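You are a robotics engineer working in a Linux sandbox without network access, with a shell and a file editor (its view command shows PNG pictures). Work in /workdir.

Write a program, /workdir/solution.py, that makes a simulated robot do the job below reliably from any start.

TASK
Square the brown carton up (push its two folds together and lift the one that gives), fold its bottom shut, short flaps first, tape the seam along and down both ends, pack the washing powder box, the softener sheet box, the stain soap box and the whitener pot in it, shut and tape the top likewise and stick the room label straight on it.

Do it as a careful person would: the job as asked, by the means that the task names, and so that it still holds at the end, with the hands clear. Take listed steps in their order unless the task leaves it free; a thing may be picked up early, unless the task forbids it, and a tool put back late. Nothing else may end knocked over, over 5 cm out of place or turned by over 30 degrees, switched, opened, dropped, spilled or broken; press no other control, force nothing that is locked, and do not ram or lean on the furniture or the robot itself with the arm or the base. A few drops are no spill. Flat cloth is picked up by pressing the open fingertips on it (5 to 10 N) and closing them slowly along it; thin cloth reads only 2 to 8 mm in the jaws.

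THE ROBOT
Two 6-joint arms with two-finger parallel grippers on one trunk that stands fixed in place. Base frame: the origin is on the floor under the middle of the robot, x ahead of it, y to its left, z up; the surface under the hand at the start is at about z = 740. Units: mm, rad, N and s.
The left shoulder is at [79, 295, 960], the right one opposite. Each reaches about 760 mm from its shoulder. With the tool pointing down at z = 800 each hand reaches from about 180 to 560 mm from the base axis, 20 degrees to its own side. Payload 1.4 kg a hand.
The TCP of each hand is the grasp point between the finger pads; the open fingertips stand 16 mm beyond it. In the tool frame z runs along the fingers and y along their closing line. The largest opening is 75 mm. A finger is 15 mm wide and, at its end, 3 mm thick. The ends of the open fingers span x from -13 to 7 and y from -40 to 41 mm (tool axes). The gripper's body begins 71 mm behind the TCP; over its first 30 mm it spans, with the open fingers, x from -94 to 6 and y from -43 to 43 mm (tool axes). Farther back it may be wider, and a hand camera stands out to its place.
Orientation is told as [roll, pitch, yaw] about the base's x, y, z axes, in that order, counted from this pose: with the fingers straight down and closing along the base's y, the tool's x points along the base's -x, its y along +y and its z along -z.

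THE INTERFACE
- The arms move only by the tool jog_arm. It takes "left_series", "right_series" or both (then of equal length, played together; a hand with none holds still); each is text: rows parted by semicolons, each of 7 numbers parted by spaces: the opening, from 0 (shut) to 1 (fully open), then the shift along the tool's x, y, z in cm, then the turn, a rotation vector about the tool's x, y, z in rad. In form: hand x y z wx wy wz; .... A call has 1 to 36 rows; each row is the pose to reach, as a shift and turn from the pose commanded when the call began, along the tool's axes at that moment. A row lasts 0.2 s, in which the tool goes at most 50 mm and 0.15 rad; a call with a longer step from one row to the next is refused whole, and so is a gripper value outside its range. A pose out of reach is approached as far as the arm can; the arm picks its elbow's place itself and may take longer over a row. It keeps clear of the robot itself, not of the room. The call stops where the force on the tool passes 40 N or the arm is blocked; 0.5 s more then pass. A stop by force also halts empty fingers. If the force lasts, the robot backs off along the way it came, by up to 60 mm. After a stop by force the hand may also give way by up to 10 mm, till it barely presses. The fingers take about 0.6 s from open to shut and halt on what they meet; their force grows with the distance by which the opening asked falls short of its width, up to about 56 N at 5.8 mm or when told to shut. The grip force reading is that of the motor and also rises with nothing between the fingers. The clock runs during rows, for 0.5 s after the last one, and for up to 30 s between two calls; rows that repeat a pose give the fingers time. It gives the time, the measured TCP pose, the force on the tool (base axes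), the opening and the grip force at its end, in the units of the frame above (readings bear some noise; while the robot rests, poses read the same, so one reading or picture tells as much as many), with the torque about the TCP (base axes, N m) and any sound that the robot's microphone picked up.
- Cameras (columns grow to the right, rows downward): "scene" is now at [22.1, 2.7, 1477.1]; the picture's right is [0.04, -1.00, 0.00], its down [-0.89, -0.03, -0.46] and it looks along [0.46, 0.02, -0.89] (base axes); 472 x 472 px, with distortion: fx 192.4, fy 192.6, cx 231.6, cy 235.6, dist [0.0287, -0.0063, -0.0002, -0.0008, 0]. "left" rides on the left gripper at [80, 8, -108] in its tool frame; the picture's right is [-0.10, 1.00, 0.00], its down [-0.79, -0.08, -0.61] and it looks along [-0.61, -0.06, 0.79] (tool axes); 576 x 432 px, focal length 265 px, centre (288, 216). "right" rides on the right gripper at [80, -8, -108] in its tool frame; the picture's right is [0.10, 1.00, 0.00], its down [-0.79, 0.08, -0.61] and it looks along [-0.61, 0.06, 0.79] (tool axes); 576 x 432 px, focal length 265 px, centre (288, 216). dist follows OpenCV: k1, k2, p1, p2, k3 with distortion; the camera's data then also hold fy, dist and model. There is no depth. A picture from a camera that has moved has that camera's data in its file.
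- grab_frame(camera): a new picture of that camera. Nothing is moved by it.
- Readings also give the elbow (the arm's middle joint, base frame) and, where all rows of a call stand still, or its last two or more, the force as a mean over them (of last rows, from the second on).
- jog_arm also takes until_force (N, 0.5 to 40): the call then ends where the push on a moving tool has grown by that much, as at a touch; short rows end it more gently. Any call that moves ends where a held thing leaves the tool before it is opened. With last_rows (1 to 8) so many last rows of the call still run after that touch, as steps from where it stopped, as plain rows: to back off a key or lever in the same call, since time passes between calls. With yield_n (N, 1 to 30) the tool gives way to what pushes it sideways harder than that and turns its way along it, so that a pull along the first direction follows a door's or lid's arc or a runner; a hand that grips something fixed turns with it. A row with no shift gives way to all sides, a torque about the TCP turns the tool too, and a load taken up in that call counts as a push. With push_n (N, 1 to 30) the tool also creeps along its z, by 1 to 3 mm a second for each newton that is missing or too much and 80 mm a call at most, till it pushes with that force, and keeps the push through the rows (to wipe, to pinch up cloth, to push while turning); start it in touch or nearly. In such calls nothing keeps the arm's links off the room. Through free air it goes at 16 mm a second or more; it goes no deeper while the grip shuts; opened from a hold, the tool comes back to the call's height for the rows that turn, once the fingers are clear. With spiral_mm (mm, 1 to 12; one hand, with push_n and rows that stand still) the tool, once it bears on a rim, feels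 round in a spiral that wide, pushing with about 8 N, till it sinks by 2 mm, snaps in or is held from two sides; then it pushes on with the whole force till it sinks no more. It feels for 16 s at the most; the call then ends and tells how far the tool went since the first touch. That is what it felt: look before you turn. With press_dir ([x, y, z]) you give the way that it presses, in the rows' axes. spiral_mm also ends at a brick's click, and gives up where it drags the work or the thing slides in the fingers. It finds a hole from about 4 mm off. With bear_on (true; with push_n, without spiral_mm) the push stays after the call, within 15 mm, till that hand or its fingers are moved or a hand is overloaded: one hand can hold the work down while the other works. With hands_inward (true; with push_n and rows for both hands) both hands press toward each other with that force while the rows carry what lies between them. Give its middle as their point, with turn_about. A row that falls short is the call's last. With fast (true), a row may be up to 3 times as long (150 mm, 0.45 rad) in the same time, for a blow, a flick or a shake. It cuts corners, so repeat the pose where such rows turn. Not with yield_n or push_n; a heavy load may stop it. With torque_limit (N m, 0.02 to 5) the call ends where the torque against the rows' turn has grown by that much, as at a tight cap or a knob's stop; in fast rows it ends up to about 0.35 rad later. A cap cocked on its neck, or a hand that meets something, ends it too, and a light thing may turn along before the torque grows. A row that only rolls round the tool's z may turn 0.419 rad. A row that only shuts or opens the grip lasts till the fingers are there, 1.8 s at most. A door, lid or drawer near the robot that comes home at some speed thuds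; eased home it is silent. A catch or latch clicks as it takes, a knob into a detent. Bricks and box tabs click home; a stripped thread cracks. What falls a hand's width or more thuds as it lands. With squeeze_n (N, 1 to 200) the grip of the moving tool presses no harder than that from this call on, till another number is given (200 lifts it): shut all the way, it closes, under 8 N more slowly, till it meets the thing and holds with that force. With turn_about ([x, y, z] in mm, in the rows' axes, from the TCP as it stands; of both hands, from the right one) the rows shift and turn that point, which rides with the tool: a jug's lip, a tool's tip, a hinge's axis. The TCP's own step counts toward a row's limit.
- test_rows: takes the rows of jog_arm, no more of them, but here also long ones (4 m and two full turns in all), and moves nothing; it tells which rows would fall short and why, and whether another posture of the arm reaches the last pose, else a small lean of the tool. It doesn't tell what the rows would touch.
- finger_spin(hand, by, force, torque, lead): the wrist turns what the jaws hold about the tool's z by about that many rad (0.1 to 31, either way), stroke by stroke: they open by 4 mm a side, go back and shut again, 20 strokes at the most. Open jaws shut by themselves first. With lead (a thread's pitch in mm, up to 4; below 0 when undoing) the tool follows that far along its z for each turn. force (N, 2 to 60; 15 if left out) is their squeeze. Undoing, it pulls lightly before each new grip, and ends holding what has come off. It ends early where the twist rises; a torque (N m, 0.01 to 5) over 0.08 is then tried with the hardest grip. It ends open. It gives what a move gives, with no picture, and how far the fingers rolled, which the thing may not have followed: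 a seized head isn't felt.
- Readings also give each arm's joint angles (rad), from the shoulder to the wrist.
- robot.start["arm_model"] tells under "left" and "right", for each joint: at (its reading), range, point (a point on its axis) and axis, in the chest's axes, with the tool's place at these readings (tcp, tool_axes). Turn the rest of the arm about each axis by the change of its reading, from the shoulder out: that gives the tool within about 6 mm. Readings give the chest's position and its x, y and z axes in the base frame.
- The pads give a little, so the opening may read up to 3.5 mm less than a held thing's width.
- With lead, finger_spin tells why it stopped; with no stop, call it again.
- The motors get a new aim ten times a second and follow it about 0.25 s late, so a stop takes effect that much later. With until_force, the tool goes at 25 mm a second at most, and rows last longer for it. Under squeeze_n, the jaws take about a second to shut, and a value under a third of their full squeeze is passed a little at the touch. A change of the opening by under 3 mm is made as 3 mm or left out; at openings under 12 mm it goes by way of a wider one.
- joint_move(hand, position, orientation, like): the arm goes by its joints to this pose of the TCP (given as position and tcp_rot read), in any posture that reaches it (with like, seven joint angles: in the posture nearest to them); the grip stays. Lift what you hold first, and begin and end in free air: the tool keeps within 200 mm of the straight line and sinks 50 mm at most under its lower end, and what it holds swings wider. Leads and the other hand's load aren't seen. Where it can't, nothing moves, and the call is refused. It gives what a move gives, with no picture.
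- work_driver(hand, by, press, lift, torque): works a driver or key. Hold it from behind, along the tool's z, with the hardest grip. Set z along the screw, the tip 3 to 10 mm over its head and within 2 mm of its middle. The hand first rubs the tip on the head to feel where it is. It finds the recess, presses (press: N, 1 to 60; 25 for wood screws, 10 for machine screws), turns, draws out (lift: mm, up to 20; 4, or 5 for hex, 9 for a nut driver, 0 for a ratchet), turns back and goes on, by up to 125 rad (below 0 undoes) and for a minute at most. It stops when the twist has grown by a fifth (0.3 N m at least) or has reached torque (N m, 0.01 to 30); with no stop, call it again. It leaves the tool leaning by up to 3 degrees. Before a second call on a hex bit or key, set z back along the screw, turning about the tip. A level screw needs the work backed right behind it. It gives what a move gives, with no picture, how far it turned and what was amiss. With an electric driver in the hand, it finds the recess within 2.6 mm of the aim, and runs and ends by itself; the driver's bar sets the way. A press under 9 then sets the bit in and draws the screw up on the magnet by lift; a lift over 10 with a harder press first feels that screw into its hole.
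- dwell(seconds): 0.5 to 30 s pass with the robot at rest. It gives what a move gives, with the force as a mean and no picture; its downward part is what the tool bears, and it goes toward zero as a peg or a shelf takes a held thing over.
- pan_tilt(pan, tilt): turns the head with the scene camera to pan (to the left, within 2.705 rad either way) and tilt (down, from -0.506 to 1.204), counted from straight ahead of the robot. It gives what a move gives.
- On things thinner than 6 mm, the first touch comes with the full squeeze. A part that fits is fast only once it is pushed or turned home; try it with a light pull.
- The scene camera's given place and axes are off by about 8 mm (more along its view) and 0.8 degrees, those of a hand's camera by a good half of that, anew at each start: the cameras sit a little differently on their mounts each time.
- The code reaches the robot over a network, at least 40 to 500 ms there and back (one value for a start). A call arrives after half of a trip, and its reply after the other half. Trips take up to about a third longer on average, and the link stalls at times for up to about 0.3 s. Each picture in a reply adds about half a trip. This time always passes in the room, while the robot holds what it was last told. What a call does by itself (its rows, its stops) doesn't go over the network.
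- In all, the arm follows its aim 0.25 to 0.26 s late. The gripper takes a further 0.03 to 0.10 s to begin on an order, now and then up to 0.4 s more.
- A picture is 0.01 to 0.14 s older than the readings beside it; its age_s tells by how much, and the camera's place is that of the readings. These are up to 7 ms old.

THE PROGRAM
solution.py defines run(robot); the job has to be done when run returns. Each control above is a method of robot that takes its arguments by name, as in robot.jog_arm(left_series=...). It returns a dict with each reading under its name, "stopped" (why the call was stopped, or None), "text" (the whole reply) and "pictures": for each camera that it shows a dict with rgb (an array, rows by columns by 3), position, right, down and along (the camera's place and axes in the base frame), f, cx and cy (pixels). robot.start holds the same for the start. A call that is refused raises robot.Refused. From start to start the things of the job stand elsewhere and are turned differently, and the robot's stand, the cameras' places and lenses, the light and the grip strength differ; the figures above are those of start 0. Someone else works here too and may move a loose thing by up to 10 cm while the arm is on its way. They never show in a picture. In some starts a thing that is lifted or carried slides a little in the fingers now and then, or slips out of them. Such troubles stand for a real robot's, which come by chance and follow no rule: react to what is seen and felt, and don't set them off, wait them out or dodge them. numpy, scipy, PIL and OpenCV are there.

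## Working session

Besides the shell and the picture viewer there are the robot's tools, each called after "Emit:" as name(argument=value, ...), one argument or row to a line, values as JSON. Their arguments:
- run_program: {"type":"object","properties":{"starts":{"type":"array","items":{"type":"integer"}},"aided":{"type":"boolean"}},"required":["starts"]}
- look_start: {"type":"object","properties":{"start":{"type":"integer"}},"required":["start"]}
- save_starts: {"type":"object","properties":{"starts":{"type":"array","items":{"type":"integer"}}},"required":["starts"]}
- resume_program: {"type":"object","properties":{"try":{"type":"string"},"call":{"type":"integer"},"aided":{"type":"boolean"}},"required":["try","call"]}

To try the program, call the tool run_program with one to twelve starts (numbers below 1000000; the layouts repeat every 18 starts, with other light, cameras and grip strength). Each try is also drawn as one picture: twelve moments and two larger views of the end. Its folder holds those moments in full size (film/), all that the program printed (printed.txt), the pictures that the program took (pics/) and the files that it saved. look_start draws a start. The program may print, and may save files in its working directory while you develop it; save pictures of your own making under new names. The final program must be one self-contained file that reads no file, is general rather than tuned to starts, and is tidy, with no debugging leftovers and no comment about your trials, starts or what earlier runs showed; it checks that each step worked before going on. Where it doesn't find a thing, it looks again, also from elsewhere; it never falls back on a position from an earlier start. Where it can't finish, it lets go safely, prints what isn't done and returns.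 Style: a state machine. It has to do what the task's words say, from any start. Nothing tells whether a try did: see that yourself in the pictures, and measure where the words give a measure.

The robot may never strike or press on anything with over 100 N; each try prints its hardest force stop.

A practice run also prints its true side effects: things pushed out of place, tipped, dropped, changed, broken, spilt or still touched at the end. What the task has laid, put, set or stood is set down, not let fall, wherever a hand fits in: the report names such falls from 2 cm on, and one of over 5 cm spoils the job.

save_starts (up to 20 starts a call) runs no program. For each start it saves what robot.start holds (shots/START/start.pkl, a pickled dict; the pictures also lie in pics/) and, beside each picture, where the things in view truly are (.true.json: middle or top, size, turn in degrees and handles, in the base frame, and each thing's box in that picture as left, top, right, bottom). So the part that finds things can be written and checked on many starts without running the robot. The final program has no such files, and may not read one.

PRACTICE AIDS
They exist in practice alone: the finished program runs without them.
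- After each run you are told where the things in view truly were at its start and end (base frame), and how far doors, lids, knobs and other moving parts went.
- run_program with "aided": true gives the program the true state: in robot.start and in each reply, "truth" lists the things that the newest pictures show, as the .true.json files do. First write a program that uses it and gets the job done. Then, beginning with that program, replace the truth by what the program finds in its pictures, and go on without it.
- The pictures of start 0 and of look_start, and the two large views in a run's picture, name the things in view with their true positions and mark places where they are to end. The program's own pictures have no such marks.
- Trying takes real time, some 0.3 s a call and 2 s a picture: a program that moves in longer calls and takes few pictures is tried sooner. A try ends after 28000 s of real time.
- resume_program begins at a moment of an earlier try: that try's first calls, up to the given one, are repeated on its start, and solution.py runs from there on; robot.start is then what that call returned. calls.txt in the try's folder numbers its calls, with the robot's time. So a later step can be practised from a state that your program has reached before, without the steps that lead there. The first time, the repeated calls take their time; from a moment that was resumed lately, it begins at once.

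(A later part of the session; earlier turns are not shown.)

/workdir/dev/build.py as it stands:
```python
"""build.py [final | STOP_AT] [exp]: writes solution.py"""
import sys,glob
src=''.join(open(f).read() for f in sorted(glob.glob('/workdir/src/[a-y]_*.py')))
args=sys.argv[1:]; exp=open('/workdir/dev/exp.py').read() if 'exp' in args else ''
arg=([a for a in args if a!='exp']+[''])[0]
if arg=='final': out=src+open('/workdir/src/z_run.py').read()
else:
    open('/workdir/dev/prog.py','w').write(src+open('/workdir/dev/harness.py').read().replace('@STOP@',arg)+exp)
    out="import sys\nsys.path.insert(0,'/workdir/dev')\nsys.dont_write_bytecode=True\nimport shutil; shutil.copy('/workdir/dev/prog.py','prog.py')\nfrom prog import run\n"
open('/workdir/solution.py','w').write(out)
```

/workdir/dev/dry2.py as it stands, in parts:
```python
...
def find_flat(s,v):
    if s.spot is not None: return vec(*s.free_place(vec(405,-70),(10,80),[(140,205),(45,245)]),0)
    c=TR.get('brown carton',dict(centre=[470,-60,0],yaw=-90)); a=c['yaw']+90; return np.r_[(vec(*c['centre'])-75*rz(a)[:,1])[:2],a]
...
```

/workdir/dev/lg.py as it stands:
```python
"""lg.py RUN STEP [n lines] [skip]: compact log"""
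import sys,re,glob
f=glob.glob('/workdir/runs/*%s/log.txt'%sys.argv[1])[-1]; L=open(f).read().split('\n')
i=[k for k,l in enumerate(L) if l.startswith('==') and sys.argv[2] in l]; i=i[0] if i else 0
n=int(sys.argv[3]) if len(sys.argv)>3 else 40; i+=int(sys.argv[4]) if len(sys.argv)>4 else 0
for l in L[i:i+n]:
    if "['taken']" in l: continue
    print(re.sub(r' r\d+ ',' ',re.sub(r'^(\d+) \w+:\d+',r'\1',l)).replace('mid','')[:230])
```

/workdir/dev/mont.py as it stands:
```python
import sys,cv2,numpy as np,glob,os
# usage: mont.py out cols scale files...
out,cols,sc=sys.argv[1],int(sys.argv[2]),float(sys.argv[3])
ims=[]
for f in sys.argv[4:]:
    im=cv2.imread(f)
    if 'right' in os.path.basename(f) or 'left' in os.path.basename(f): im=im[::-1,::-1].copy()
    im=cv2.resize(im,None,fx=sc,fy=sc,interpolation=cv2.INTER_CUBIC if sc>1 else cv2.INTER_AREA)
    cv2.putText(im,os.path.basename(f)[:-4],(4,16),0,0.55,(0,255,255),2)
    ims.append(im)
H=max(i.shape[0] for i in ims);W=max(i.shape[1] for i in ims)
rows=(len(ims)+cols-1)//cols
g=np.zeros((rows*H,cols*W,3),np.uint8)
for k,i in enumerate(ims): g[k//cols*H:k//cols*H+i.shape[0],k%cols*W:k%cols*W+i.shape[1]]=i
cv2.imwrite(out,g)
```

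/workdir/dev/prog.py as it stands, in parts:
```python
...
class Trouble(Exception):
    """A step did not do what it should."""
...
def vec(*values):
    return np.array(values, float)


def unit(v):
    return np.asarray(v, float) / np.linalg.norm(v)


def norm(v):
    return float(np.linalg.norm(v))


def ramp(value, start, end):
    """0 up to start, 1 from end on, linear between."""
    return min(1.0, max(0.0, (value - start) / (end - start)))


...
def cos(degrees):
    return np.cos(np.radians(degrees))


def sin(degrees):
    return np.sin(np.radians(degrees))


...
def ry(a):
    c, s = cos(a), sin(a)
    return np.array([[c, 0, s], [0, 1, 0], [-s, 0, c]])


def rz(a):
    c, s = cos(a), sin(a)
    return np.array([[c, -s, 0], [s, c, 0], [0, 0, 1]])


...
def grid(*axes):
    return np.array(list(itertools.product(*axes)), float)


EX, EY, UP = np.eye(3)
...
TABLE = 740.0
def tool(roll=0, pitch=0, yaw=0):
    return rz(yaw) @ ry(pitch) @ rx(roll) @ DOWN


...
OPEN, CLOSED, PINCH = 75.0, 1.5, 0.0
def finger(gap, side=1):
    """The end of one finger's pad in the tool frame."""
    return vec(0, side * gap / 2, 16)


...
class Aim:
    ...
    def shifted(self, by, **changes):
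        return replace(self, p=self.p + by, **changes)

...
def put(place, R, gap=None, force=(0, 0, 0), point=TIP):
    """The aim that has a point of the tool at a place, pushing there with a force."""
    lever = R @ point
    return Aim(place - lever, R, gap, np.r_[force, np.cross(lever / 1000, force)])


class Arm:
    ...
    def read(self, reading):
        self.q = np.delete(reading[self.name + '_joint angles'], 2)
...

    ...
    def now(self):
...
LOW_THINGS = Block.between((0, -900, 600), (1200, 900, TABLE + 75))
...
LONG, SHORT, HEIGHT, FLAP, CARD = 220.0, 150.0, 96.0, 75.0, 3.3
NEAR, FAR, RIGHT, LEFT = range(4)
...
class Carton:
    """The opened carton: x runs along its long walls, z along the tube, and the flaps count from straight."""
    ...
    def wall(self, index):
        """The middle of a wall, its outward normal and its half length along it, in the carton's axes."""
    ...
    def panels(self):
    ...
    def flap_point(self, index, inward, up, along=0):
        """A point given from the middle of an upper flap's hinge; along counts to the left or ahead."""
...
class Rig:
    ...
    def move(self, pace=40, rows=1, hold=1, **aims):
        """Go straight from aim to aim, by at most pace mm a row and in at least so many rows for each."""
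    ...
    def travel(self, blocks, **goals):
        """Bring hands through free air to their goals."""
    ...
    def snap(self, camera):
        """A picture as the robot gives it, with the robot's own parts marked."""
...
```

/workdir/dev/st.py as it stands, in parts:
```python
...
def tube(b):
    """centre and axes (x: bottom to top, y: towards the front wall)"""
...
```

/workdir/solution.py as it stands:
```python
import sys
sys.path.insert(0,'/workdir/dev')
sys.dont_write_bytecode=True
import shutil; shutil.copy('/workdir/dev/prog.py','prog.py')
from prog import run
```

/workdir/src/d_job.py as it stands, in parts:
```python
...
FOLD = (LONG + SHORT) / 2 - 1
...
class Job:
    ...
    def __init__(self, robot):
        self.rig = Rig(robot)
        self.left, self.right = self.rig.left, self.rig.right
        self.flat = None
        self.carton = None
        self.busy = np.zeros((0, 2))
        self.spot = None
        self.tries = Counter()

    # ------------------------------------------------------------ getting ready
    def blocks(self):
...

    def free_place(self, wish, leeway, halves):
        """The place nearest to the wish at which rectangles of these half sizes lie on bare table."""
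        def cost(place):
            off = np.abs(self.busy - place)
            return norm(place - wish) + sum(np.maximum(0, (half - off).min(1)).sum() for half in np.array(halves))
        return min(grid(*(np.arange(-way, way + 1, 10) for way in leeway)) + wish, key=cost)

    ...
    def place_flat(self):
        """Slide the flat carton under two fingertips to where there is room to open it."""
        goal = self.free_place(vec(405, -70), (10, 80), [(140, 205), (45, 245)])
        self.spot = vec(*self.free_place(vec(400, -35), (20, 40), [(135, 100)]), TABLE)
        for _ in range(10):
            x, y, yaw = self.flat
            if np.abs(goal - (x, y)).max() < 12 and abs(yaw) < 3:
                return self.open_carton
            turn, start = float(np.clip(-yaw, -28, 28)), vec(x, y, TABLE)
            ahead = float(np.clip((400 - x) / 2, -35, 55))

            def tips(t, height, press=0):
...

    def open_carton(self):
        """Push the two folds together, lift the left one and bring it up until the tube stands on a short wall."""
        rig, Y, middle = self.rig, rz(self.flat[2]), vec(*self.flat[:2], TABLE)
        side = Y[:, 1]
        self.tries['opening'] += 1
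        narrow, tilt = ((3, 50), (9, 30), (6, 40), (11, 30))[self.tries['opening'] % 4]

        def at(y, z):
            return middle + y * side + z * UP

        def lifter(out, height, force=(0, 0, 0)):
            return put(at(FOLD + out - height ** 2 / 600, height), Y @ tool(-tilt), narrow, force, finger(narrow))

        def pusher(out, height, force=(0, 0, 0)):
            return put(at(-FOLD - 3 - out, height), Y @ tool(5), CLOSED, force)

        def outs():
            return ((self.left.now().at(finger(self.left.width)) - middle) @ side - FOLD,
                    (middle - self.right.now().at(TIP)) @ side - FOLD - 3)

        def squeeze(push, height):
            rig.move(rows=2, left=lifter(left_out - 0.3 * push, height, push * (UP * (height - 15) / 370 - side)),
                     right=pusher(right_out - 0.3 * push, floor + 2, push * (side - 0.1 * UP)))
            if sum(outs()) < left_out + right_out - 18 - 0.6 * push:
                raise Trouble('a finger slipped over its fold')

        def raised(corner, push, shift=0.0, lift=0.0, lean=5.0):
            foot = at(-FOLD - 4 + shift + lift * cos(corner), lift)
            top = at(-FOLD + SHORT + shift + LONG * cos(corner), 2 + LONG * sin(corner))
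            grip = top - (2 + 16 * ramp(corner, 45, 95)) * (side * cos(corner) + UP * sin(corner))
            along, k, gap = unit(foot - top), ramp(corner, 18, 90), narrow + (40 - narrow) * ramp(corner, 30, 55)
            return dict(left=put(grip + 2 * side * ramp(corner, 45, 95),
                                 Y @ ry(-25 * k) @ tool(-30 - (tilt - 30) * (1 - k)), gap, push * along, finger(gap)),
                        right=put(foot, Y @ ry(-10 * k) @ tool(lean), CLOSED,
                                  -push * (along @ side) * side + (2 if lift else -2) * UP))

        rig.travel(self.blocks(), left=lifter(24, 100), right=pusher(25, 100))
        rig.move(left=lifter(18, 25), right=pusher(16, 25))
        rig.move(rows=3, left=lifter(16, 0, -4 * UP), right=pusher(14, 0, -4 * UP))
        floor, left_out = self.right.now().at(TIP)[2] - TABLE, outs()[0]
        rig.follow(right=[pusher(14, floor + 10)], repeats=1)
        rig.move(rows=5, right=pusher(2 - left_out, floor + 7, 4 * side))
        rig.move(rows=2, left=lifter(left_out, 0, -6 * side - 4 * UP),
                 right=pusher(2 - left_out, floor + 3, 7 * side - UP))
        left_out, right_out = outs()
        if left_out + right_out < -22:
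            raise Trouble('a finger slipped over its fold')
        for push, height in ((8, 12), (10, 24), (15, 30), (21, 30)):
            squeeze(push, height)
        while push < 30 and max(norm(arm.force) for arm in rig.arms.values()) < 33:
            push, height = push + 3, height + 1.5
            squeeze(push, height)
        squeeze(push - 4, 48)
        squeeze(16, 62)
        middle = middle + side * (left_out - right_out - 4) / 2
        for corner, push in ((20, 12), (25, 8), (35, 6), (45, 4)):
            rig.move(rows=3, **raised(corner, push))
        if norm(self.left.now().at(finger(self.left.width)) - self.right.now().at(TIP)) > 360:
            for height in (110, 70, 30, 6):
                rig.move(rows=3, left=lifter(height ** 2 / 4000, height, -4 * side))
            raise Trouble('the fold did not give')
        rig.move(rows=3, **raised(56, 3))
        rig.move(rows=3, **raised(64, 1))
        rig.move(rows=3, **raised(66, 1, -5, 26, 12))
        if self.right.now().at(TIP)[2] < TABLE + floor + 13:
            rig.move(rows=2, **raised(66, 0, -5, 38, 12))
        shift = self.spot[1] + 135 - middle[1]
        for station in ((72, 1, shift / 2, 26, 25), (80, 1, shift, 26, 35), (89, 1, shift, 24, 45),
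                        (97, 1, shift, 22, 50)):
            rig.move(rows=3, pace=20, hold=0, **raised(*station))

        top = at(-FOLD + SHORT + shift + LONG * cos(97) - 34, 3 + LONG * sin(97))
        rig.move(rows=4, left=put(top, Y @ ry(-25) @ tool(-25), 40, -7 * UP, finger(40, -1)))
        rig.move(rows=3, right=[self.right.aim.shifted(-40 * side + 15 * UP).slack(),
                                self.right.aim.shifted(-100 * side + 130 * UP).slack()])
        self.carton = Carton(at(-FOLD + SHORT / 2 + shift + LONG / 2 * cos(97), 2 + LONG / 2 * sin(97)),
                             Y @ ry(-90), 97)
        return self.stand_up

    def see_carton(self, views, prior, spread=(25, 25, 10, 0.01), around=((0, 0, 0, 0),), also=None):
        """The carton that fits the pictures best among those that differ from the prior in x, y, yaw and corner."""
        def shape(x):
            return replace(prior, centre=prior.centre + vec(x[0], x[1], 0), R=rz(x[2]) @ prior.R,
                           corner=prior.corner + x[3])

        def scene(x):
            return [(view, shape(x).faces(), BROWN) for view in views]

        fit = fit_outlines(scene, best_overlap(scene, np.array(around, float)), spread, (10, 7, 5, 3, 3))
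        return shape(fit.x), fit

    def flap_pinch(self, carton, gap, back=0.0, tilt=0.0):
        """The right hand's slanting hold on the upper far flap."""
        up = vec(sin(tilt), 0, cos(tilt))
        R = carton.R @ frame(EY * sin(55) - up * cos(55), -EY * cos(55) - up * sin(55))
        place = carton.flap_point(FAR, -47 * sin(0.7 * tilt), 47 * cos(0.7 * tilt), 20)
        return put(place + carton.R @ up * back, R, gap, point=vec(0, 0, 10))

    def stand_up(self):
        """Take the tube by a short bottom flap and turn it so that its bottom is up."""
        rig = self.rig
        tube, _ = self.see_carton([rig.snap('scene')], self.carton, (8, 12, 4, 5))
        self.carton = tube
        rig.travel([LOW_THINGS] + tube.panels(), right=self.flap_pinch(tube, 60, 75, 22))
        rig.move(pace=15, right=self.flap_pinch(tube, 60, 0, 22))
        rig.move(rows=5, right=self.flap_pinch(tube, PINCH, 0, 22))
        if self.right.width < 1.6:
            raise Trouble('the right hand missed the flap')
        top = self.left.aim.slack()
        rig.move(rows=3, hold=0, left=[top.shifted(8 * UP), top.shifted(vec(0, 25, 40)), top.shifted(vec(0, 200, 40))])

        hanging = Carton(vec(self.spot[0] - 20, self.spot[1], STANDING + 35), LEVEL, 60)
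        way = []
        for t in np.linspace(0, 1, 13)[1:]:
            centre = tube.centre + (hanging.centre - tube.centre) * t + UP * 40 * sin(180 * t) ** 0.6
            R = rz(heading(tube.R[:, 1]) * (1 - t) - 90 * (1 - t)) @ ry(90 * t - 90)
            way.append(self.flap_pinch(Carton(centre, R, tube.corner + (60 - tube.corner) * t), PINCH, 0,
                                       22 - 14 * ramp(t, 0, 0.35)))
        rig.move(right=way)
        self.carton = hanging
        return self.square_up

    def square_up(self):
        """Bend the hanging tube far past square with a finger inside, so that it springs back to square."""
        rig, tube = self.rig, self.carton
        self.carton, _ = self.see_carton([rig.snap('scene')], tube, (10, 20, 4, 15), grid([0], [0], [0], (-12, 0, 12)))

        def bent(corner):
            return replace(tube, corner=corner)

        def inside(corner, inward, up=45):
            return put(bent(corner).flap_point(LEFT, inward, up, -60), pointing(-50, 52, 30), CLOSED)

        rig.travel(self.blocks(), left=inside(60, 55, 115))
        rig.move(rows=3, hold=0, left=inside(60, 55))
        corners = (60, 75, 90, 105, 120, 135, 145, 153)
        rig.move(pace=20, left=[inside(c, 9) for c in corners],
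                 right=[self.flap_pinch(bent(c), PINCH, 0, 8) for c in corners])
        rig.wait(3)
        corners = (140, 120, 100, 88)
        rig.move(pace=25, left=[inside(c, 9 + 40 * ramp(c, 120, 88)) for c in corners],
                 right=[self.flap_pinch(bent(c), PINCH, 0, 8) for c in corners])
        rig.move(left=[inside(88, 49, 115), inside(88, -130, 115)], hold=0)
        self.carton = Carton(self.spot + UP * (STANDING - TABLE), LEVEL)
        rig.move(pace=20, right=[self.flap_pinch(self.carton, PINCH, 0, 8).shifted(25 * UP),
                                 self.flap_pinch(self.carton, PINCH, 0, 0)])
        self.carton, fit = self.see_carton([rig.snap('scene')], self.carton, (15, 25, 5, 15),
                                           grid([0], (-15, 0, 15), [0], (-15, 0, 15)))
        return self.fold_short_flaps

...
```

```bash
cd /workdir && python - <<'E'
s=open('src/d_job.py').read()
a=s.index("    def open_carton(self):"); b=s.index("    def see_carton(")
new='''    def open_carton(self):
        """Push the two folds together, lift the left one and bring it up until the tube stands on a short wall.

        The right fold rests a little above the table. It gives most easily to a fingertip's edge at its middle,
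        so one right finger stands on the table and holds the other at that height.
        """
        rig, Y = self.rig, rz(self.flat[2])
        side, middle = Y[:, 1], vec(*self.flat[:2], TABLE)
        jaws, tilt = ((17, 23), (14, 23), (CLOSED, 5), (21, 23))[self.tries['opening'] % 4]
        self.tries['opening'] += 1

        def at(y, z, x=-20):
            return middle + Y @ vec(x, y, z)

        def lifter(out, height, force=(0, 0, 0)):
            return put(at(FOLD + out - height ** 2 / 440, height), Y @ tool(-30), 40, force, finger(40))

        def pusher(out, height, force=(0, 0, 0)):
            return put(at(-FOLD - 3 - out, height + jaws * sin(tilt)), Y @ ry(-6) @ tool(tilt), jaws, force,
                       finger(jaws))

        def tips():
            return [arm.now().at(finger(arm.width)) for arm in (self.left, self.right)]

        def outs():
            return (tips()[0] - middle) @ side - FOLD, (middle - tips()[1]) @ side - FOLD - 3

        def squeeze(push, height):
            flex = 0.3 * (push - 7)
            rig.move(rows=2, left=lifter(left_out - flex, height, push * (UP * (height - 20) / 370 - side)),
                     right=pusher(right_out - flex, floor, push * (side - 0.1 * UP)))
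            if sum(outs()) < left_out + right_out - 20 - 2 * flex:
                raise Trouble('a finger slipped over its fold')

        def raised(corner, push, shift=0.0, lift=0.0, lean=5.0):
            foot = at(-FOLD - 4 + shift + lift * cos(corner), lift)
            top = at(-FOLD + SHORT + shift + LONG * cos(corner), 2 + LONG * sin(corner), -20 * ramp(corner, 90, 45))
            grip = top - (2 + 14 * ramp(corner, 45, 95)) * (side * cos(corner) + UP * sin(corner))
            along, k, early = unit(foot - top), ramp(corner, 18, 90), ramp(corner, 40, 18)
            wide, narrow = 40 + 26 * ramp(corner, 45, 80), CLOSED + (jaws - CLOSED) * early
            lean += (tilt - 5) * early
            return dict(left=put(grip + 2 * side * ramp(corner, 45, 95), Y @ ry(-25 * k) @ tool(-30), wide,
                                 push * along, finger(wide)),
                        right=put(foot + UP * narrow * sin(lean), Y @ ry(-6 - 4 * k) @ tool(lean), narrow,
                                  -push * (along @ side) * side + (2 if lift else -2) * UP, finger(narrow)))

        rig.travel(self.blocks(), left=lifter(20, 100), right=pusher(20, 100))
        rig.move(left=lifter(14, 25), right=pusher(16, 25))
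        rig.move(rows=3, left=lifter(12, 0, -3 * UP), right=pusher(14, 0, -3 * UP))
        floor = tips()[1][2] - TABLE - jaws * sin(tilt)
        if max(floor, tips()[0][2] - TABLE) > 5:
            raise Trouble('a finger did not get down to the table')
        for _ in range(2):
            left_out, right_out = outs()
            slack = max(0, left_out + right_out + 6) / 2
            rig.move(rows=4, left=lifter(left_out - slack, 0, -7 * side - 2.5 * UP),
                     right=pusher(right_out - slack, 0, 7 * side - 2.5 * UP))
        left_out, right_out = outs()
        if left_out + right_out < -30:
            raise Trouble('a finger slipped over its fold')
        for push, height in ((10, 14), (14, 26), (21, 30)):
            squeeze(push, height)
        while push < 30 and max(norm(arm.force) for arm in rig.arms.values()) < (27 if tilt > 5 else 33):
            push, height = push + 3, height + 1.5
            squeeze(push, height)
        squeeze(push - 4, 48)
        squeeze(16, 62)
        middle = middle + side * (left_out - right_out) / 2
        for corner, push in ((20, 12), (25, 8), (35, 6), (45, 4)):
            rig.move(rows=3, **raised(corner, push))
        if not 320 < norm(np.subtract(*tips())) < 359 + left_out + right_out:
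            for height in (110, 70, 30, 6):
                rig.move(rows=3, left=lifter(height ** 2 / 1100, height, -4 * side))
            raise Trouble('the fold did not give')
        rig.move(rows=3, **raised(56, 3))
        rig.move(rows=3, **raised(64, 1))
        rig.move(rows=3, **raised(66, 1, -5, 26, 12))
        if tips()[1][2] < TABLE + floor + 13:
            rig.move(rows=2, **raised(66, 0, -5, 38, 12))
        shift = self.spot[1] + 135 - middle[1]
        for station in ((72, 1, shift / 2, 26, 25), (80, 1, shift, 26, 35), (89, 1, shift, 24, 45),
                        (97, 1, shift, 22, 50)):
            rig.move(rows=3, pace=20, hold=0, **raised(*station))

        top = at(-FOLD + SHORT + shift + LONG * cos(97) - 50, 3 + LONG * sin(97), 0)
        rig.move(rows=4, left=put(top, Y @ ry(-25) @ tool(-20), 66, -7 * UP, finger(66, -1)))
        rig.move(rows=3, right=[self.right.aim.shifted(-40 * side + 15 * UP).slack(),
                                self.right.aim.shifted(-100 * side + 130 * UP).slack()])
        self.carton = Carton(at(-FOLD + SHORT / 2 + shift + LONG / 2 * cos(99), 2 + LONG / 2 * sin(99), 0),
                             Y @ ry(-90), 99)
        return self.stand_up

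'''
s=s[:a]+new+s[b:]
# free place with asymmetric rectangles
s=s.replace('''    def free_place(self, wish, leeway, halves):
        """The place nearest to the wish at which rectangles of these half sizes lie on bare table."""
        def cost(place):
            off = np.abs(self.busy - place)
            return norm(place - wish) + sum(np.maximum(0, (half - off).min(1)).sum() for half in np.array(halves))
''','''    def free_place(self, wish, leeway, areas):
        """The place nearest to the wish around which these areas (least x and y, greatest x and y) are bare."""
        def cost(place):
            off = self.busy - place
            return norm(place - wish) + sum(np.maximum(0, np.c_[off - area[:2], area[2:] - off].min(1)).sum()
                                            for area in np.array(areas))
''')
s=s.replace("self.free_place(vec(405, -70), (10, 80), [(140, 205), (45, 245)])","self.free_place(vec(400, -60), (10, 90), [(-135, -200, 135, 200), (-45, -275, 40, 235)])")
s=s.replace("[(135, 100)]), TABLE)","[(-135, -100, 135, 100)]), TABLE)")
s=s.replace("tube, _ = self.see_carton([rig.snap('scene')], self.carton, (8, 12, 4, 5))","tube, _ = self.see_carton([rig.snap('scene')], self.carton, (8, 12, 4, 5),\n                                  grid([0], range(-40, 41, 10), [0], range(-10, 16, 5)))")
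s=s.replace("47 * cos(0.7 * tilt), 20)","47 * cos(0.7 * tilt), self.pinched_at)")
s=s.replace("        self.spot = None\n","        self.spot = None\n        self.pinched_at = 20\n")
s=s.replace("        self.carton = tube\n        rig.travel([LOW_THINGS] + tube.panels()","        self.carton, self.pinched_at = tube, 20\n        rig.travel([LOW_THINGS] + tube.panels()")
s=s.replace('''        self.carton, _ = self.see_carton([rig.snap('scene')], tube, (10, 20, 4, 15), grid([0], [0], [0], (-12, 0, 12)))
''','''        seen, _ = self.see_carton([rig.snap('scene')], tube, (10, 20, 4, 15),
                                  grid([0], range(-60, 61, 15), [0], (-12, 0, 12, 24)))
        self.pinched_at += (tube.flap_point(FAR, 0, 0) - seen.flap_point(FAR, 0, 0))[1]
''')
s=s.replace('''        rig.travel(self.blocks(), left=inside(60, 55, 115))
''','''        rig.travel(self.blocks(), left=inside(60, 55, 115), right=self.flap_pinch(tube, PINCH, 0, 8))
''')
open('src/d_job.py','w').write(s)
s=open('dev/dry2.py').read()
s=s.replace("vec(*s.free_place(vec(405,-70),(10,80),[(140,205),(45,245)]),0)","vec(400,-60,0)")
open('dev/dry2.py','w').write(s)
E
python dev/build.py && python dev/dry2.py 0 | cut -c1-150
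```

```text
    plan stand_up:1102 ['right'] spare -2
    stand_up:1103 arms 46
    square_up:1134 r ik 0.00@12/27 [0.47, 0.96, 0.24, 1.46, 0.7, -0.8]; arms 36
    square_up:1135 arms 35
    fold_long:1213 arms 42
    fold_long:1213 arms 30
    fold_long:1213 arms 26
    fold_long:1216 arms 53
get_ready@0 calibrate@6 place_flat@40 open_carton@49 stand_up@75 square_up@82 fold_short_flaps@91 fold_long_flaps@124 end@137 clock 291 real 4  
```

```bash
cd /workdir && python - <<'E'
s=open('src/d_job.py').read()
s=s.replace('''        rig.travel(self.blocks(), left=inside(60, 55, 115), right=self.flap_pinch(tube, PINCH, 0, 8))
''','''        rig.move(pace=20, right=self.flap_pinch(tube, PINCH, 0, 8))
        rig.travel(self.blocks(), left=inside(60, 55, 115))
''')
open('src/d_job.py','w').write(s)
E
python dev/build.py && python dev/dry2.py 0 | tail -1 | cut -c1-150
```

```text
get_ready@0 calibrate@6 place_flat@40 open_carton@49 stand_up@75 square_up@82 fold_short_flaps@92 fold_long_flaps@125 end@138 clock 292 real 4  
```

Emit:
run_program(
  starts=[0,4,6,9],
  aided=true,
)

```text
start 0: the program ran to its end; ended at 224 s after 97 calls; force stops 0; side effects: kit carton left bottom is still touched; picture: runs/084_start0/film.png
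truly, at the start (base frame, mm): brown carton middle [308.0, -19.0, 742.0], turned -90.0 degrees; washing powder box middle [401.0, 391.0, 760.0], turned 145.0 degrees; brown carton inside top [266.0, -19.0, 818.0], turned -90.0 degrees; softener sheet box middle [352.0, 321.0, 757.0], turned 145.0 degrees; stain soap box middle [335.0, 222.0, 757.0], turned 145.0 degrees; whitener pot middle [264.0, 271.0, 764.0], turned 145.0 degrees; room label middle [550.0, -365.0, 815.0], turned -108.0 degrees; brown carton left bottom flap middle [226.0, 17.0, 748.0], turned to 0.0 degrees (shut 90.0, open 0.0); brown carton left wall middle [308.0, 16.0, 748.0], turned to 2.0 degrees (shut 90.0, open 0.0); brown carton front bottom flap middle [222.0, -18.0, 742.0], turned to 0.0 degrees (shut 90.0, open 0.0); brown carton left top flap middle [391.0, 16.0, 748.0], turned to 0.0 degrees (shut 90.0, open 0.0); brown carton front top flap middle [395.0, -19.0, 742.0], turned to 0.0 degrees (shut 90.0, open 0.0); brown carton back bottom flap middle [221.0, -168.0, 751.0], turned to 0.0 degrees (shut 90.0, open 0.0); brown carton back wall middle [307.0, -169.0, 751.0], turned to 178.0 degrees (shut 90.0, open 0.0); goods tray middle [350.0, 319.0, 746.0], turned 145.0 degrees; brown carton back top flap middle [394.0, -169.0, 751.0], turned to 0.0 degrees (shut 90.0, open 0.0)
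truly, at the end (base frame, mm): brown carton middle [402.0, -16.0, 864.0], turned -146.0 degrees; washing powder box middle [401.0, 391.0, 760.0], turned 145.0 degrees; brown carton inside top [444.0, -77.0, 910.0], turned -146.0 degrees; softener sheet box middle [352.0, 321.0, 757.0], turned 145.0 degrees; stain soap box middle [335.0, 222.0, 757.0], turned 145.0 degrees; whitener pot middle [264.0, 271.0, 764.0], turned 145.0 degrees; room label middle [550.0, -365.0, 815.0], turned -108.0 degrees; brown carton left bottom flap middle [495.0, -26.0, 950.0], turned to -0.4 degrees (shut 90.0, open 0.0); brown carton front bottom flap middle [399.0, -11.0, 950.0], turned to -1.3 degrees (shut 90.0, open 0.0); brown carton left wall middle [498.0, -31.0, 868.0], turned to 56.8 degrees (shut 90.0, open 0.0); brown carton right bottom flap middle [309.0, -150.0, 950.0], turned to 0.3 degrees (shut 90.0, open 0.0); brown carton back bottom flap middle [404.0, -164.0, 958.0], turned to 0.0 degrees (shut 90.0, open 0.0); brown carton left top flap middle [501.0, -35.0, 785.0], turned to -0.5 degrees (shut 90.0, open 0.0); brown carton back wall middle [407.0, -169.0, 871.0], turned to 123.2 degrees (shut 90.0, open 0.0); brown carton front top flap middle [406.0, -22.0, 778.0], turned to 2.7 degrees (shut 90.0, open 0.0); carton leaflet middle [679.0, 12.0, 873.0], turned -93.0 degrees
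truly, parts that move: brown carton left bottom flap turns from 90 (shut) to 0 (open) degrees: 0 at the start, -17.6 to 0 on the way, -0.4 at the end; brown carton left wall turns from 90 (shut) to 0 (open) degrees: 2 at the start, 2 to 96.8 on the way, 56.8 at the end; brown carton front bottom flap turns from 90 (shut) to 0 (open) degrees: 0 at the start, -1.3 to 0 on the way, -1.3 at the end; brown carton left top flap turns from 90 (shut) to 0 (open) degrees: 0 at the start, -0.5 to 0 on the way, -0.5 at the end; brown carton front top flap turns from 90 (shut) to 0 (open) degrees: 0 at the start, 0 to 3 on the way, 2.7 at the end; brown carton back bottom flap turns from 90 (shut) to 0 (open) degrees: 0 at the start, 0 to 0 on the way, 0 at the end; brown carton back wall turns from 90 (shut) to 0 (open) degrees: 178 at the start, 83.2 to 178 on the way, 123.2 at the end; brown carton back top flap turns from 90 (shut) to 0 (open) degrees: 0 at the start, 0 to 0 on the way, 0 at the end
TROUBLE 97 fold_short_flaps the arm was stopped: stopped in row 1 (left hand): the arm was blocked (arm near the other arm); the commanded pose is now the measured one mid(404,-92,867) y-146 t87 ftf=2 lw=56
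get_ready@0 calibrate@6 place_flat@41 open_carton@50 stand_up@74 square_up@81 fold_short_flaps@91 end@97 clock 224 real 366 mid(404,-92,867) y-146 t87 ftf=2 lw=56

start 4: the program ran to its end; ended at 276 s after 142 calls; force stops 0; side effects: none; picture: runs/084_start4/film.png
truly, at the start (base frame, mm): brown carton middle [338.0, -48.0, 742.0], turned -110.0 degrees; washing powder box middle [328.0, 229.0, 760.0], turned 9.0 degrees; brown carton inside top [299.0, -34.0, 818.0], turned -110.0 degrees; softener sheet box middle [315.0, 313.0, 757.0], turned 9.0 degrees; stain soap box middle [259.0, 397.0, 757.0], turned 9.0 degrees; whitener pot middle [344.0, 410.0, 764.0], turned 9.0 degrees; room label middle [580.0, -457.0, 815.0], turned -79.0 degrees; brown carton left wall middle [350.0, -15.0, 748.0], turned to 2.0 degrees (shut 90.0, open 0.0); brown carton back wall middle [287.0, -189.0, 751.0], turned to 178.0 degrees (shut 90.0, open 0.0); brown carton front bottom flap middle [257.0, -19.0, 742.0], turned to 0.0 degrees (shut 90.0, open 0.0); brown carton left bottom flap middle [273.0, 13.0, 748.0], turned to 0.0 degrees (shut 90.0, open 0.0); brown carton front top flap middle [419.0, -78.0, 742.0], turned to 0.0 degrees (shut 90.0, open 0.0); brown carton left top flap middle [428.0, -43.0, 748.0], turned to 0.0 degrees (shut 90.0, open 0.0); brown carton back bottom flap middle [206.0, -160.0, 751.0], turned to 0.0 degrees (shut 90.0, open 0.0); brown carton back top flap middle [368.0, -219.0, 751.0], turned to 0.0 degrees (shut 90.0, open 0.0); goods tray middle [315.0, 316.0, 746.0], turned 9.0 degrees
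truly, at the end (base frame, mm): brown carton middle [399.0, 23.0, 864.0], turned 177.0 degrees; washing powder box middle [328.0, 229.0, 760.0], turned 9.0 degrees; brown carton inside top [396.0, -54.0, 906.0], turned 177.0 degrees; softener sheet box middle [315.0, 313.0, 757.0], turned 9.0 degrees; stain soap box middle [259.0, 397.0, 757.0], turned 9.0 degrees; whitener pot middle [344.0, 410.0, 764.0], turned 9.0 degrees; room label middle [580.0, -457.0, 815.0], turned -79.0 degrees; brown carton back wall middle [391.0, -131.0, 864.0], turned to 90.6 degrees (shut 90.0, open 0.0); brown carton back bottom flap middle [392.0, -101.0, 936.0], turned to 51.5 degrees (shut 90.0, open 0.0); red tape gun middle [348.0, -452.0, 769.0], turned -9.0 degrees; goods tray middle [315.0, 316.0, 746.0], turned 9.0 degrees; brown carton front bottom flap middle [398.0, -7.0, 936.0], turned to 51.5 degrees (shut 90.0, open 0.0); brown carton back top flap middle [391.0, -131.0, 778.0], turned to 0.1 degrees (shut 90.0, open 0.0); brown carton right bottom flap middle [321.0, -51.0, 907.0], turned to 91.2 degrees (shut 90.0, open 0.0); brown carton front top flap middle [399.0, 22.0, 778.0], turned to 0.9 degrees (shut 90.0, open 0.0); brown carton left bottom flap middle [469.0, -57.0, 910.0], turned to 87.5 degrees (shut 90.0, open 0.0)
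truly, parts that move: brown carton left wall turns from 90 (shut) to 0 (open) degrees: 2 at the start, 2 to 135 on the way, 89.4 at the end; brown carton back wall turns from 90 (shut) to 0 (open) degrees: 178 at the start, 45 to 178 on the way, 90.6 at the end; brown carton front bottom flap turns from 90 (shut) to 0 (open) degrees: 0 at the start, -11.5 to 90.3 on the way, 51.5 at the end; brown carton left bottom flap turns from 90 (shut) to 0 (open) degrees: 0 at the start, -18 to 144.8 on the way, 87.5 at the end; brown carton front top flap turns from 90 (shut) to 0 (open) degrees: 0 at the start, 0 to 1.3 on the way, 0.9 at the end; brown carton left top flap turns from 90 (shut) to 0 (open) degrees: 0 at the start, 0 to 0 on the way, 0 at the end; brown carton back bottom flap turns from 90 (shut) to 0 (open) degrees: 0 at the start, -2.8 to 90.3 on the way, 51.5 at the end; brown carton back top flap turns from 90 (shut) to 0 (open) degrees: 0 at the start, 0 to 0.5 on the way, 0.1 at the end
get_ready@0 calibrate@5 place_flat@40 open_carton@49 stand_up@73 square_up@80 fold_short_flaps@90 fold_long_flaps@128 end@142 clock 276 real 466 mid(395,-54,864) y177 t90 bBf=51 fBf=51 lBf=87 lw=89 rBf=91

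start 6: the program ran to its end; ended at 104 s after 38 calls; force stops 0; side effects: none; picture: runs/084_start6/film.png
truly, at the start (base frame, mm): brown carton middle [427.0, 5.0, 742.0], turned -79.0 degrees; washing powder box middle [561.0, 439.0, 760.0], turned 159.0 degrees; brown carton inside top [386.0, -3.0, 818.0], turned -79.0 degrees; softener sheet box middle [530.0, 360.0, 757.0], turned 159.0 degrees; stain soap box middle [537.0, 259.0, 757.0], turned 159.0 degrees; whitener pot middle [457.0, 290.0, 764.0], turned 159.0 degrees; room label middle [658.0, -393.0, 815.0], turned -113.0 degrees; brown carton back bottom flap middle [373.0, -159.0, 751.0], turned to 0.0 degrees (shut 90.0, open 0.0); brown carton front bottom flap middle [343.0, -12.0, 742.0], turned to 0.0 degrees (shut 90.0, open 0.0); brown carton left bottom flap middle [340.0, 23.0, 748.0], turned to 0.0 degrees (shut 90.0, open 0.0); brown carton back wall middle [457.0, -142.0, 751.0], turned to 178.0 degrees (shut 90.0, open 0.0); brown carton left wall middle [420.0, 40.0, 748.0], turned to 2.0 degrees (shut 90.0, open 0.0); brown carton back top flap middle [542.0, -124.0, 751.0], turned to 0.0 degrees (shut 90.0, open 0.0); brown carton front top flap middle [512.0, 23.0, 742.0], turned to 0.0 degrees (shut 90.0, open 0.0); brown carton left top flap middle [501.0, 56.0, 748.0], turned to 0.0 degrees (shut 90.0, open 0.0); red tape gun middle [399.0, -333.0, 769.0], turned 8.0 degrees
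truly, at the end (base frame, mm): brown carton middle [427.0, 5.0, 742.0], turned -79.0 degrees; washing powder box middle [561.0, 439.0, 760.0], turned 159.0 degrees; brown carton inside top [386.0, -3.0, 818.0], turned -79.0 degrees; softener sheet box middle [530.0, 360.0, 757.0], turned 159.0 degrees; stain soap box middle [537.0, 259.0, 757.0], turned 159.0 degrees; whitener pot middle [457.0, 290.0, 764.0], turned 159.0 degrees; room label middle [658.0, -393.0, 815.0], turned -113.0 degrees; red tape gun middle [399.0, -333.0, 769.0], turned 8.0 degrees; goods tray middle [529.0, 357.0, 746.0], turned 159.0 degrees; brown carton right bottom flap middle [383.0, -192.0, 744.0], turned to -0.0 degrees (shut 90.0, open 0.0); brown carton back bottom flap middle [373.0, -159.0, 751.0], turned to 0.0 degrees (shut 90.0, open 0.0)
truly, parts that move: brown carton back bottom flap turns from 90 (shut) to 0 (open) degrees: 0 at the start, 0 to 0 on the way, 0 at the end; brown carton front bottom flap turns from 90 (shut) to 0 (open) degrees: 0 at the start, 0 to 0 on the way, 0 at the end; brown carton left bottom flap turns from 90 (shut) to 0 (open) degrees: 0 at the start, 0 to 0 on the way, 0 at the end; brown carton back wall turns from 90 (shut) to 0 (open) degrees: 178 at the start, 178 to 178 on the way, 178 at the end; brown carton left wall turns from 90 (shut) to 0 (open) degrees: 2 at the start, 2 to 2 on the way, 2 at the end; brown carton back top flap turns from 90 (shut) to 0 (open) degrees: 0 at the start, 0 to 0 on the way, 0 at the end; brown carton front top flap turns from 90 (shut) to 0 (open) degrees: 0 at the start, 0 to 0 on the way, 0 at the end; brown carton left top flap turns from 90 (shut) to 0 (open) degrees: 0 at the start, 0 to 0 on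 the way, 0 at the end
TROUBLE 38 calibrate the carton was moved F(427,5,742) y-79 t0 
get_ready@0 calibrate@5 end@38 clock 104 real 117 F(427,5,742) y-79 t0

start 9: the program ran to its end; ended at 280 s after 142 calls; force stops 0; side effects: none; picture: runs/084_start9/film.png
truly, at the start (base frame, mm): brown carton middle [299.0, 5.0, 742.0], turned -90.0 degrees; washing powder box middle [227.0, 293.0, 760.0], turned -71.0 degrees; brown carton inside top [257.0, 5.0, 818.0], turned -90.0 degrees; softener sheet box middle [307.0, 320.0, 757.0], turned -71.0 degrees; stain soap box middle [379.0, 390.0, 757.0], turned -71.0 degrees; whitener pot middle [407.0, 309.0, 764.0], turned -71.0 degrees; room label middle [519.0, -370.0, 815.0], turned -90.0 degrees; brown carton left wall middle [299.0, 40.0, 748.0], turned to 2.0 degrees (shut 90.0, open 0.0); brown carton left bottom flap middle [217.0, 40.0, 748.0], turned to 0.0 degrees (shut 90.0, open 0.0); brown carton front bottom flap middle [213.0, 5.0, 742.0], turned to 0.0 degrees (shut 90.0, open 0.0); brown carton left top flap middle [382.0, 40.0, 748.0], turned to 0.0 degrees (shut 90.0, open 0.0); brown carton front top flap middle [386.0, 5.0, 742.0], turned to 0.0 degrees (shut 90.0, open 0.0); brown carton back wall middle [299.0, -145.0, 751.0], turned to 178.0 degrees (shut 90.0, open 0.0); brown carton back bottom flap middle [213.0, -145.0, 751.0], turned to 0.0 degrees (shut 90.0, open 0.0); brown carton back top flap middle [386.0, -145.0, 751.0], turned to 0.0 degrees (shut 90.0, open 0.0); goods tray middle [310.0, 321.0, 746.0], turned -71.0 degrees
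truly, at the end (base frame, mm): brown carton middle [384.0, 30.0, 864.0], turned -180.0 degrees; washing powder box middle [227.0, 293.0, 760.0], turned -71.0 degrees; brown carton inside top [385.0, -46.0, 906.0], turned -180.0 degrees; softener sheet box middle [307.0, 320.0, 757.0], turned -71.0 degrees; stain soap box middle [379.0, 390.0, 757.0], turned -71.0 degrees; whitener pot middle [407.0, 309.0, 764.0], turned -71.0 degrees; room label middle [519.0, -370.0, 815.0], turned -90.0 degrees; red tape gun middle [316.0, -380.0, 769.0], turned 0.0 degrees; brown carton back wall middle [378.0, -123.0, 864.0], turned to 92.6 degrees (shut 90.0, open 0.0); brown carton back bottom flap middle [378.0, -93.0, 936.0], turned to 51.7 degrees (shut 90.0, open 0.0); goods tray middle [310.0, 321.0, 746.0], turned -71.0 degrees; brown carton front bottom flap middle [384.0, 0.0, 936.0], turned to 51.7 degrees (shut 90.0, open 0.0); label feeder middle [545.0, -370.0, 777.0], turned -90.0 degrees; brown carton back top flap middle [378.0, -122.0, 778.0], turned to 1.1 degrees (shut 90.0, open 0.0); brown carton front top flap middle [384.0, 30.0, 778.0], turned to -0.0 degrees (shut 90.0, open 0.0); brown carton right bottom flap middle [308.0, -48.0, 907.0], turned to 92.2 degrees (shut 90.0, open 0.0)
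truly, parts that move: brown carton left wall turns from 90 (shut) to 0 (open) degrees: 2 at the start, 2 to 135 on the way, 87.4 at the end; brown carton left bottom flap turns from 90 (shut) to 0 (open) degrees: 0 at the start, -18.9 to 151 on the way, 89.5 at the end; brown carton front bottom flap turns from 90 (shut) to 0 (open) degrees: 0 at the start, -11.5 to 90.3 on the way, 51.7 at the end; brown carton left top flap turns from 90 (shut) to 0 (open) degrees: 0 at the start, 0 to 0 on the way, 0 at the end; brown carton front top flap turns from 90 (shut) to 0 (open) degrees: 0 at the start, 0 to 2.2 on the way, -0 at the end; brown carton back wall turns from 90 (shut) to 0 (open) degrees: 178 at the start, 45 to 178 on the way, 92.6 at the end; brown carton back bottom flap turns from 90 (shut) to 0 (open) degrees: 0 at the start, -1.7 to 90.3 on the way, 51.7 at the end; brown carton back top flap turns from 90 (shut) to 0 (open) degrees: 0 at the start, 0 to 1.1 on the way, 1.1 at the end
get_ready@0 calibrate@6 place_flat@40 open_carton@48 stand_up@73 square_up@80 fold_short_flaps@90 fold_long_flaps@128 end@142 clock 280 real 466 mid(381,-46,864) y-180 t90 bBf=51 fBf=51 lw=87 rBf=92
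```

```bash
cd /workdir && python dev/lg.py 084_start0 open_carton 70 | cut -c1-160 | awk 'NR<3 || NR>9'; grep fit runs/084_start6/log.txt; for n in 4 9; do grep -E "fit|seen" runs/084_start$n/log.txt | tail -10 | cut -c1-170; done; python dev/mont.py tmp/m.png 4 0.8 runs/084_start6/fit_*.jpg runs/084_start0/fit_*see*.jpg runs/084_start9/fit_*see*.jpg
```

```text
== 50 open_carton clock 126
51 l[388,104,850] e[-1,2,0] w40 F7 r[393,-275,844] e[0,1,0] w17 F3 B(404,-138,751) L(404,47,748) 
59 l[387,96,781] e[-2,1,-1] w42 F27 r[387,-255,742] e[-5,-2,1] w14 F30 B(404,-142,764) L(404,43,777) lw=9
60 l[398,91,807] e[9,-2,9] w41 F20 r[387,-253,742] e[-5,0,1] w15 F20 B(408,-145,778) L(414,37,804) lw=16
61 l[399,88,822] e[10,-3,10] w41 F15 r[388,-254,741] e[-5,1,1] w15 F15 B(408,-147,785) L(415,33,819) lw=20
62 l[392,89,824] e[3,-1,-2] w40 F12 r[389,-255,741] e[-4,4,-2] w16 F10 B(406,-146,787) L(409,33,822) lw=21
63 l[383,85,836] e[-6,2,-8] w40 F9 r[393,-256,739] e[0,1,-3] w11 F11 B(406,-148,789) L(402,29,831) lw=23
64 l[384,65,872] e[-4,2,-5] w40 F7 r[393,-257,739] e[0,-3,-1] w5 F10 B(407,-160,806) L(402,8,866) lw=33
65 l[384,41,902] e[-5,2,-4] w40 F5 r[393,-257,739] e[1,-5,-1] w2 F9 B(407,-173,820) L(402,-16,895) lw=42
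66 l[392,11,928] e[0,9,-4] w48 F9 r[393,-256,738] e[1,-4,-2] w2 F5 B(408,-187,832) L(407,-43,919) lw=52
67 l[397,-21,949] e[2,6,3] w54 F10 r[393,-258,738] e[1,-6,-2] w2 F5 B(408,-202,841) L(407,-73,939) lw=61
68 l[398,-31,951] e[2,8,1] w54 F11 r[393,-254,765] e[0,-7,-2] w2 F5 B(410,-213,841) L(416,-84,939) lw=61
69 l[400,35,952] e[3,11,-4] w60 F7 r[394,-179,768] e[3,-17,1] w2 F7 B(412,-141,842) L(419,-13,940) lw=62
70 l[406,84,968] e[7,9,5] w67 F8 r[393,-98,768] e[2,-14,2] w2 F10 B(412,-75,849) L(423,36,954) lw=71
71 l[413,41,980] e[11,-2,18] w66 F8 r[393,-96,767] e[2,-8,3] w2 F4 B(410,-94,854) L(423,-11,965) lw=86
72 l[412,5,980] e[9,-9,21] w66 F7 r[392,-97,765] e[1,-6,2] w2 F5 B(407,-110,853) L(418,-48,964) lw=96
73 l[417,8,974] e[2,-13,23] w66 F14 B(407,-109,853) L(418,-46,964) lw=96
74 r[394,-193,888] e[2,-2,-4] w2 F4 B(407,-109,853) L(419,-46,964) lw=96
== 74 stand_up clock 162
   fit see_carto:1086 [17.9  6.3 -6.6  0.3] 27 / 60 (421,-33,853) lw=96
   seen [428.2 -19.9 850.6] yaw -6.1 corner 99.3 [0, 0, 0, 0]
    plan stand_up:1102 ['right'] spare -3
77 r[270,5,995] e[0,1,-2] w60 F5 (421,-33,853) lw=96
78 r[339,-4,962] e[-1,-1,-6] w60 F6 (421,-33,853) lw=96
79 r[344,-1,980] e[5,2,11] w3 F4 (422,-32,853) lBf=-17 lw=95
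80 l[418,224,988] e[3,3,-3] w66 F6 (392,-86,858) lBf=-7 lw=63
81 r[480,43,986] e[2,-2,-3] w3 F15 (368,-38,891) lBf=-9 lw=61
== 81 square_up clock 190
   fit see_carto:1086 [-2.5  6.2 -3.2  1.9] 17 / 59 (367,-38,891) y-151 t84 lBf=-9 lw=61
   seen [377.5 -28.8 898. ] yaw -3.2 corner 61.9 [0, 0, 0, 0]
83 r[477,45,988] e[-1,-2,-1] w3 F15 (365,-36,893) y-151 t84 lBf=-9 lw=61
84 l[354,-38,1060] e[-2,1,-1] w1 F10 (365,-35,893) y-151 t84 lBf=-9 lw=61
85 l[351,-33,980] e[-6,6,-11] w1 F9 (365,-35,893) y-151 t84 lBf=-9 lw=61
86 l[343,89,988] e[0,0,-3] w1 F8 r[435,-108,981] e[3,-2,-9] w3 F9 (325,-193,884) y-148 t84 lBf=-9 lw=59
87 dwell  (326,-193,884) y-148 t84 lBf=-9 lw=59
88 l[321,-10,989] e[-1,2,-2] w1 F8 r[493,-5,989] e[0,-1,-1] w3 F14 (383,-91,891) y-148 t84 lBf=-9 lw=59
89 l[317,168,1064] e[1,1,3] w1 F4 (384,-91,891) y-148 t84 lBf=-9 lw=59
90 r[506,-7,961] e[-2,1,7] w3 F10 (404,-92,867) y-146 t87 ftf=3 lw=56
   fit see_carto:1086 [  9.7 -52.6   3.4 -29.3] 26 / 48 (404,-92,867) y-146 t87 ftf=2 lw=56
   seen [409.7 -87.6 863. ] yaw 3.4 corner 60.7 [0, 0, 0, 0]
== 91 fold_short_flaps clock 212
  # 92 ['left hand out of reach, approached as far as the arm can: row 33 (row 33: the arm would meet the other arm; short by 7.0 mm and 0.0 rad)']
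93 l[255,-73,987] e[5,36,35] w75 F10 (404,-92,867) y-146 t87 ftf=2 lw=56
  # 94 ['left hand out of reach, approached as far as the arm can: row 1 (row 1: the arm would meet the other arm; short by 22.0 mm and 0.07 rad)', 'right hand 
94 l[253,-74,987] e[-24,34,40] w75 F10 r[506,-6,961] e[0,0,0] w3 F10 (404,-92,867) y-146 t87 ftf=2 lw=56
  # 95 ['left hand out of reach, approached as far as the arm can: row 1 (row 1: the arm would meet the other arm; short by 27.0 mm and 0.035 rad)', 'right hand
95 l[253,-74,987] e[-54,53,63] w75 F10 r[507,-6,962] e[1,0,1] w3 F9 (404,-92,867) y-146 t87 ftf=2 lw=56
  # 96 ['left hand out of reach, approached as far as the arm can: row 1 (row 1: the arm would meet the other arm; short by 14.0 mm and 0.035 rad)']
96 l[254,-74,987] e[-81,62,72] w75 F10 r[507,-7,961] e[1,-1,0] w3 F8 (404,-92,867) y-146 t87 ftf=2 lw=56
  # 97 ['stopped in row 1 (left hand): the arm was blocked (arm near the other arm); the commanded pose is now the measured one']
97 l[254,-74,987] e[0,0,0] w75 F0 r[507,-7,962] e[0,0,0] w3 F1 (404,-92,867) y-146 t87 ftf=2 lw=56
TROUBLE the arm was stopped: stopped in row 1 (left hand): the arm was blocked (arm near the other arm); the commanded pose is now the measured one

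   fit find_flat:855 [ 443.2 -122.2   12. ] 27 / 52 F(427,5,742) y-79 t0 
   fit find_flat:855 [ 442.2 -116.    11.9] 27 / 52 F(427,5,742) y-79 t0 
   fit see_carto:1086 [12.6 -3.4 -6.  -3.9] 35 / 60 mid(410,-35,853) y83 t94 lw=94
   seen [413.3 -29.7 850.6] yaw -7.7 corner 95.1 [0, 0, 0, 0]
   fit see_carto:1086 [-5.5 15.4 -9.3 -2.3] 41 / 74 mid(371,-29,890) y-156 t87 lBf=-10 lw=65
   seen [374.5 -19.6 898. ] yaw -9.3 corner 57.7 [0, 0, 0, 0]
   fit see_carto:1086 [-12.4  -7.1  -1.2  -1.1] 56 / 80 mid(387,-45,864) y-178 t90 lw=87
   seen [387.6 -42.1 863. ] yaw -1.2 corner 88.9 [0, 0, 0, 0]
   fit see_carto:1086 [10.1 -5.  -3.5 -2.6] 60 / 88 mid(397,-53,864) y180 t90 lBf=85 lw=88 rBf=91
   seen [397.6 -47.  863. ] yaw -4.7 corner 86.3 [88, 88, 0, 0]
   fit see_carto:1086 [-2.7 -1.6 -0.6  1.2] 56 / 96 mid(395,-54,864) y177 t90 bBf=51 fBf=51 lBf=87 lw=89 rBf=91
   seen [394.9 -48.6 863. ] yaw -5.3 corner 87.5 [90, 90, 52, 52]
   fit see_carto:1086 [14.6  1.2 -7.  -2.3] 27 / 42 mid(409,-34,853) y80 t94 lw=94
   seen [412.  -25.  850.6] yaw -9.0 corner 96.7 [0, 0, 0, 0]
   fit see_carto:1086 [-2.1 12.2 -5.9  0.1] 29 / 54 mid(363,-35,893) y-156 t86 lBf=-10 lw=64
   seen [367.9 -22.8 898. ] yaw -5.9 corner 60.1 [0, 0, 0, 0]
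   fit see_carto:1086 [-9.1 -6.4  0.  -0.6] 45 / 64 mid(378,-46,865) y-178 t89 lw=87
   seen [380.9 -41.4 863. ] yaw 0.0 corner 89.4 [0, 0, 0, 0]
   fit see_carto:1086 [ 5.8  1.8  0.  -2.9] 53 / 78 mid(384,-51,864) y-178 t90 lw=89 rBf=92
   seen [386.8 -39.6 863. ] yaw 0.1 corner 86.5 [88, 88, 0, 0]
   fit see_carto:1086 [-3.5  1.9 -1.8  1.1] 47 / 79 mid(381,-46,864) y-180 t90 bBf=51 fBf=51 lw=87 rBf=92
   seen [383.3 -37.6 863. ] yaw -1.7 corner 87.6 [90, 90, 52, 52]
```

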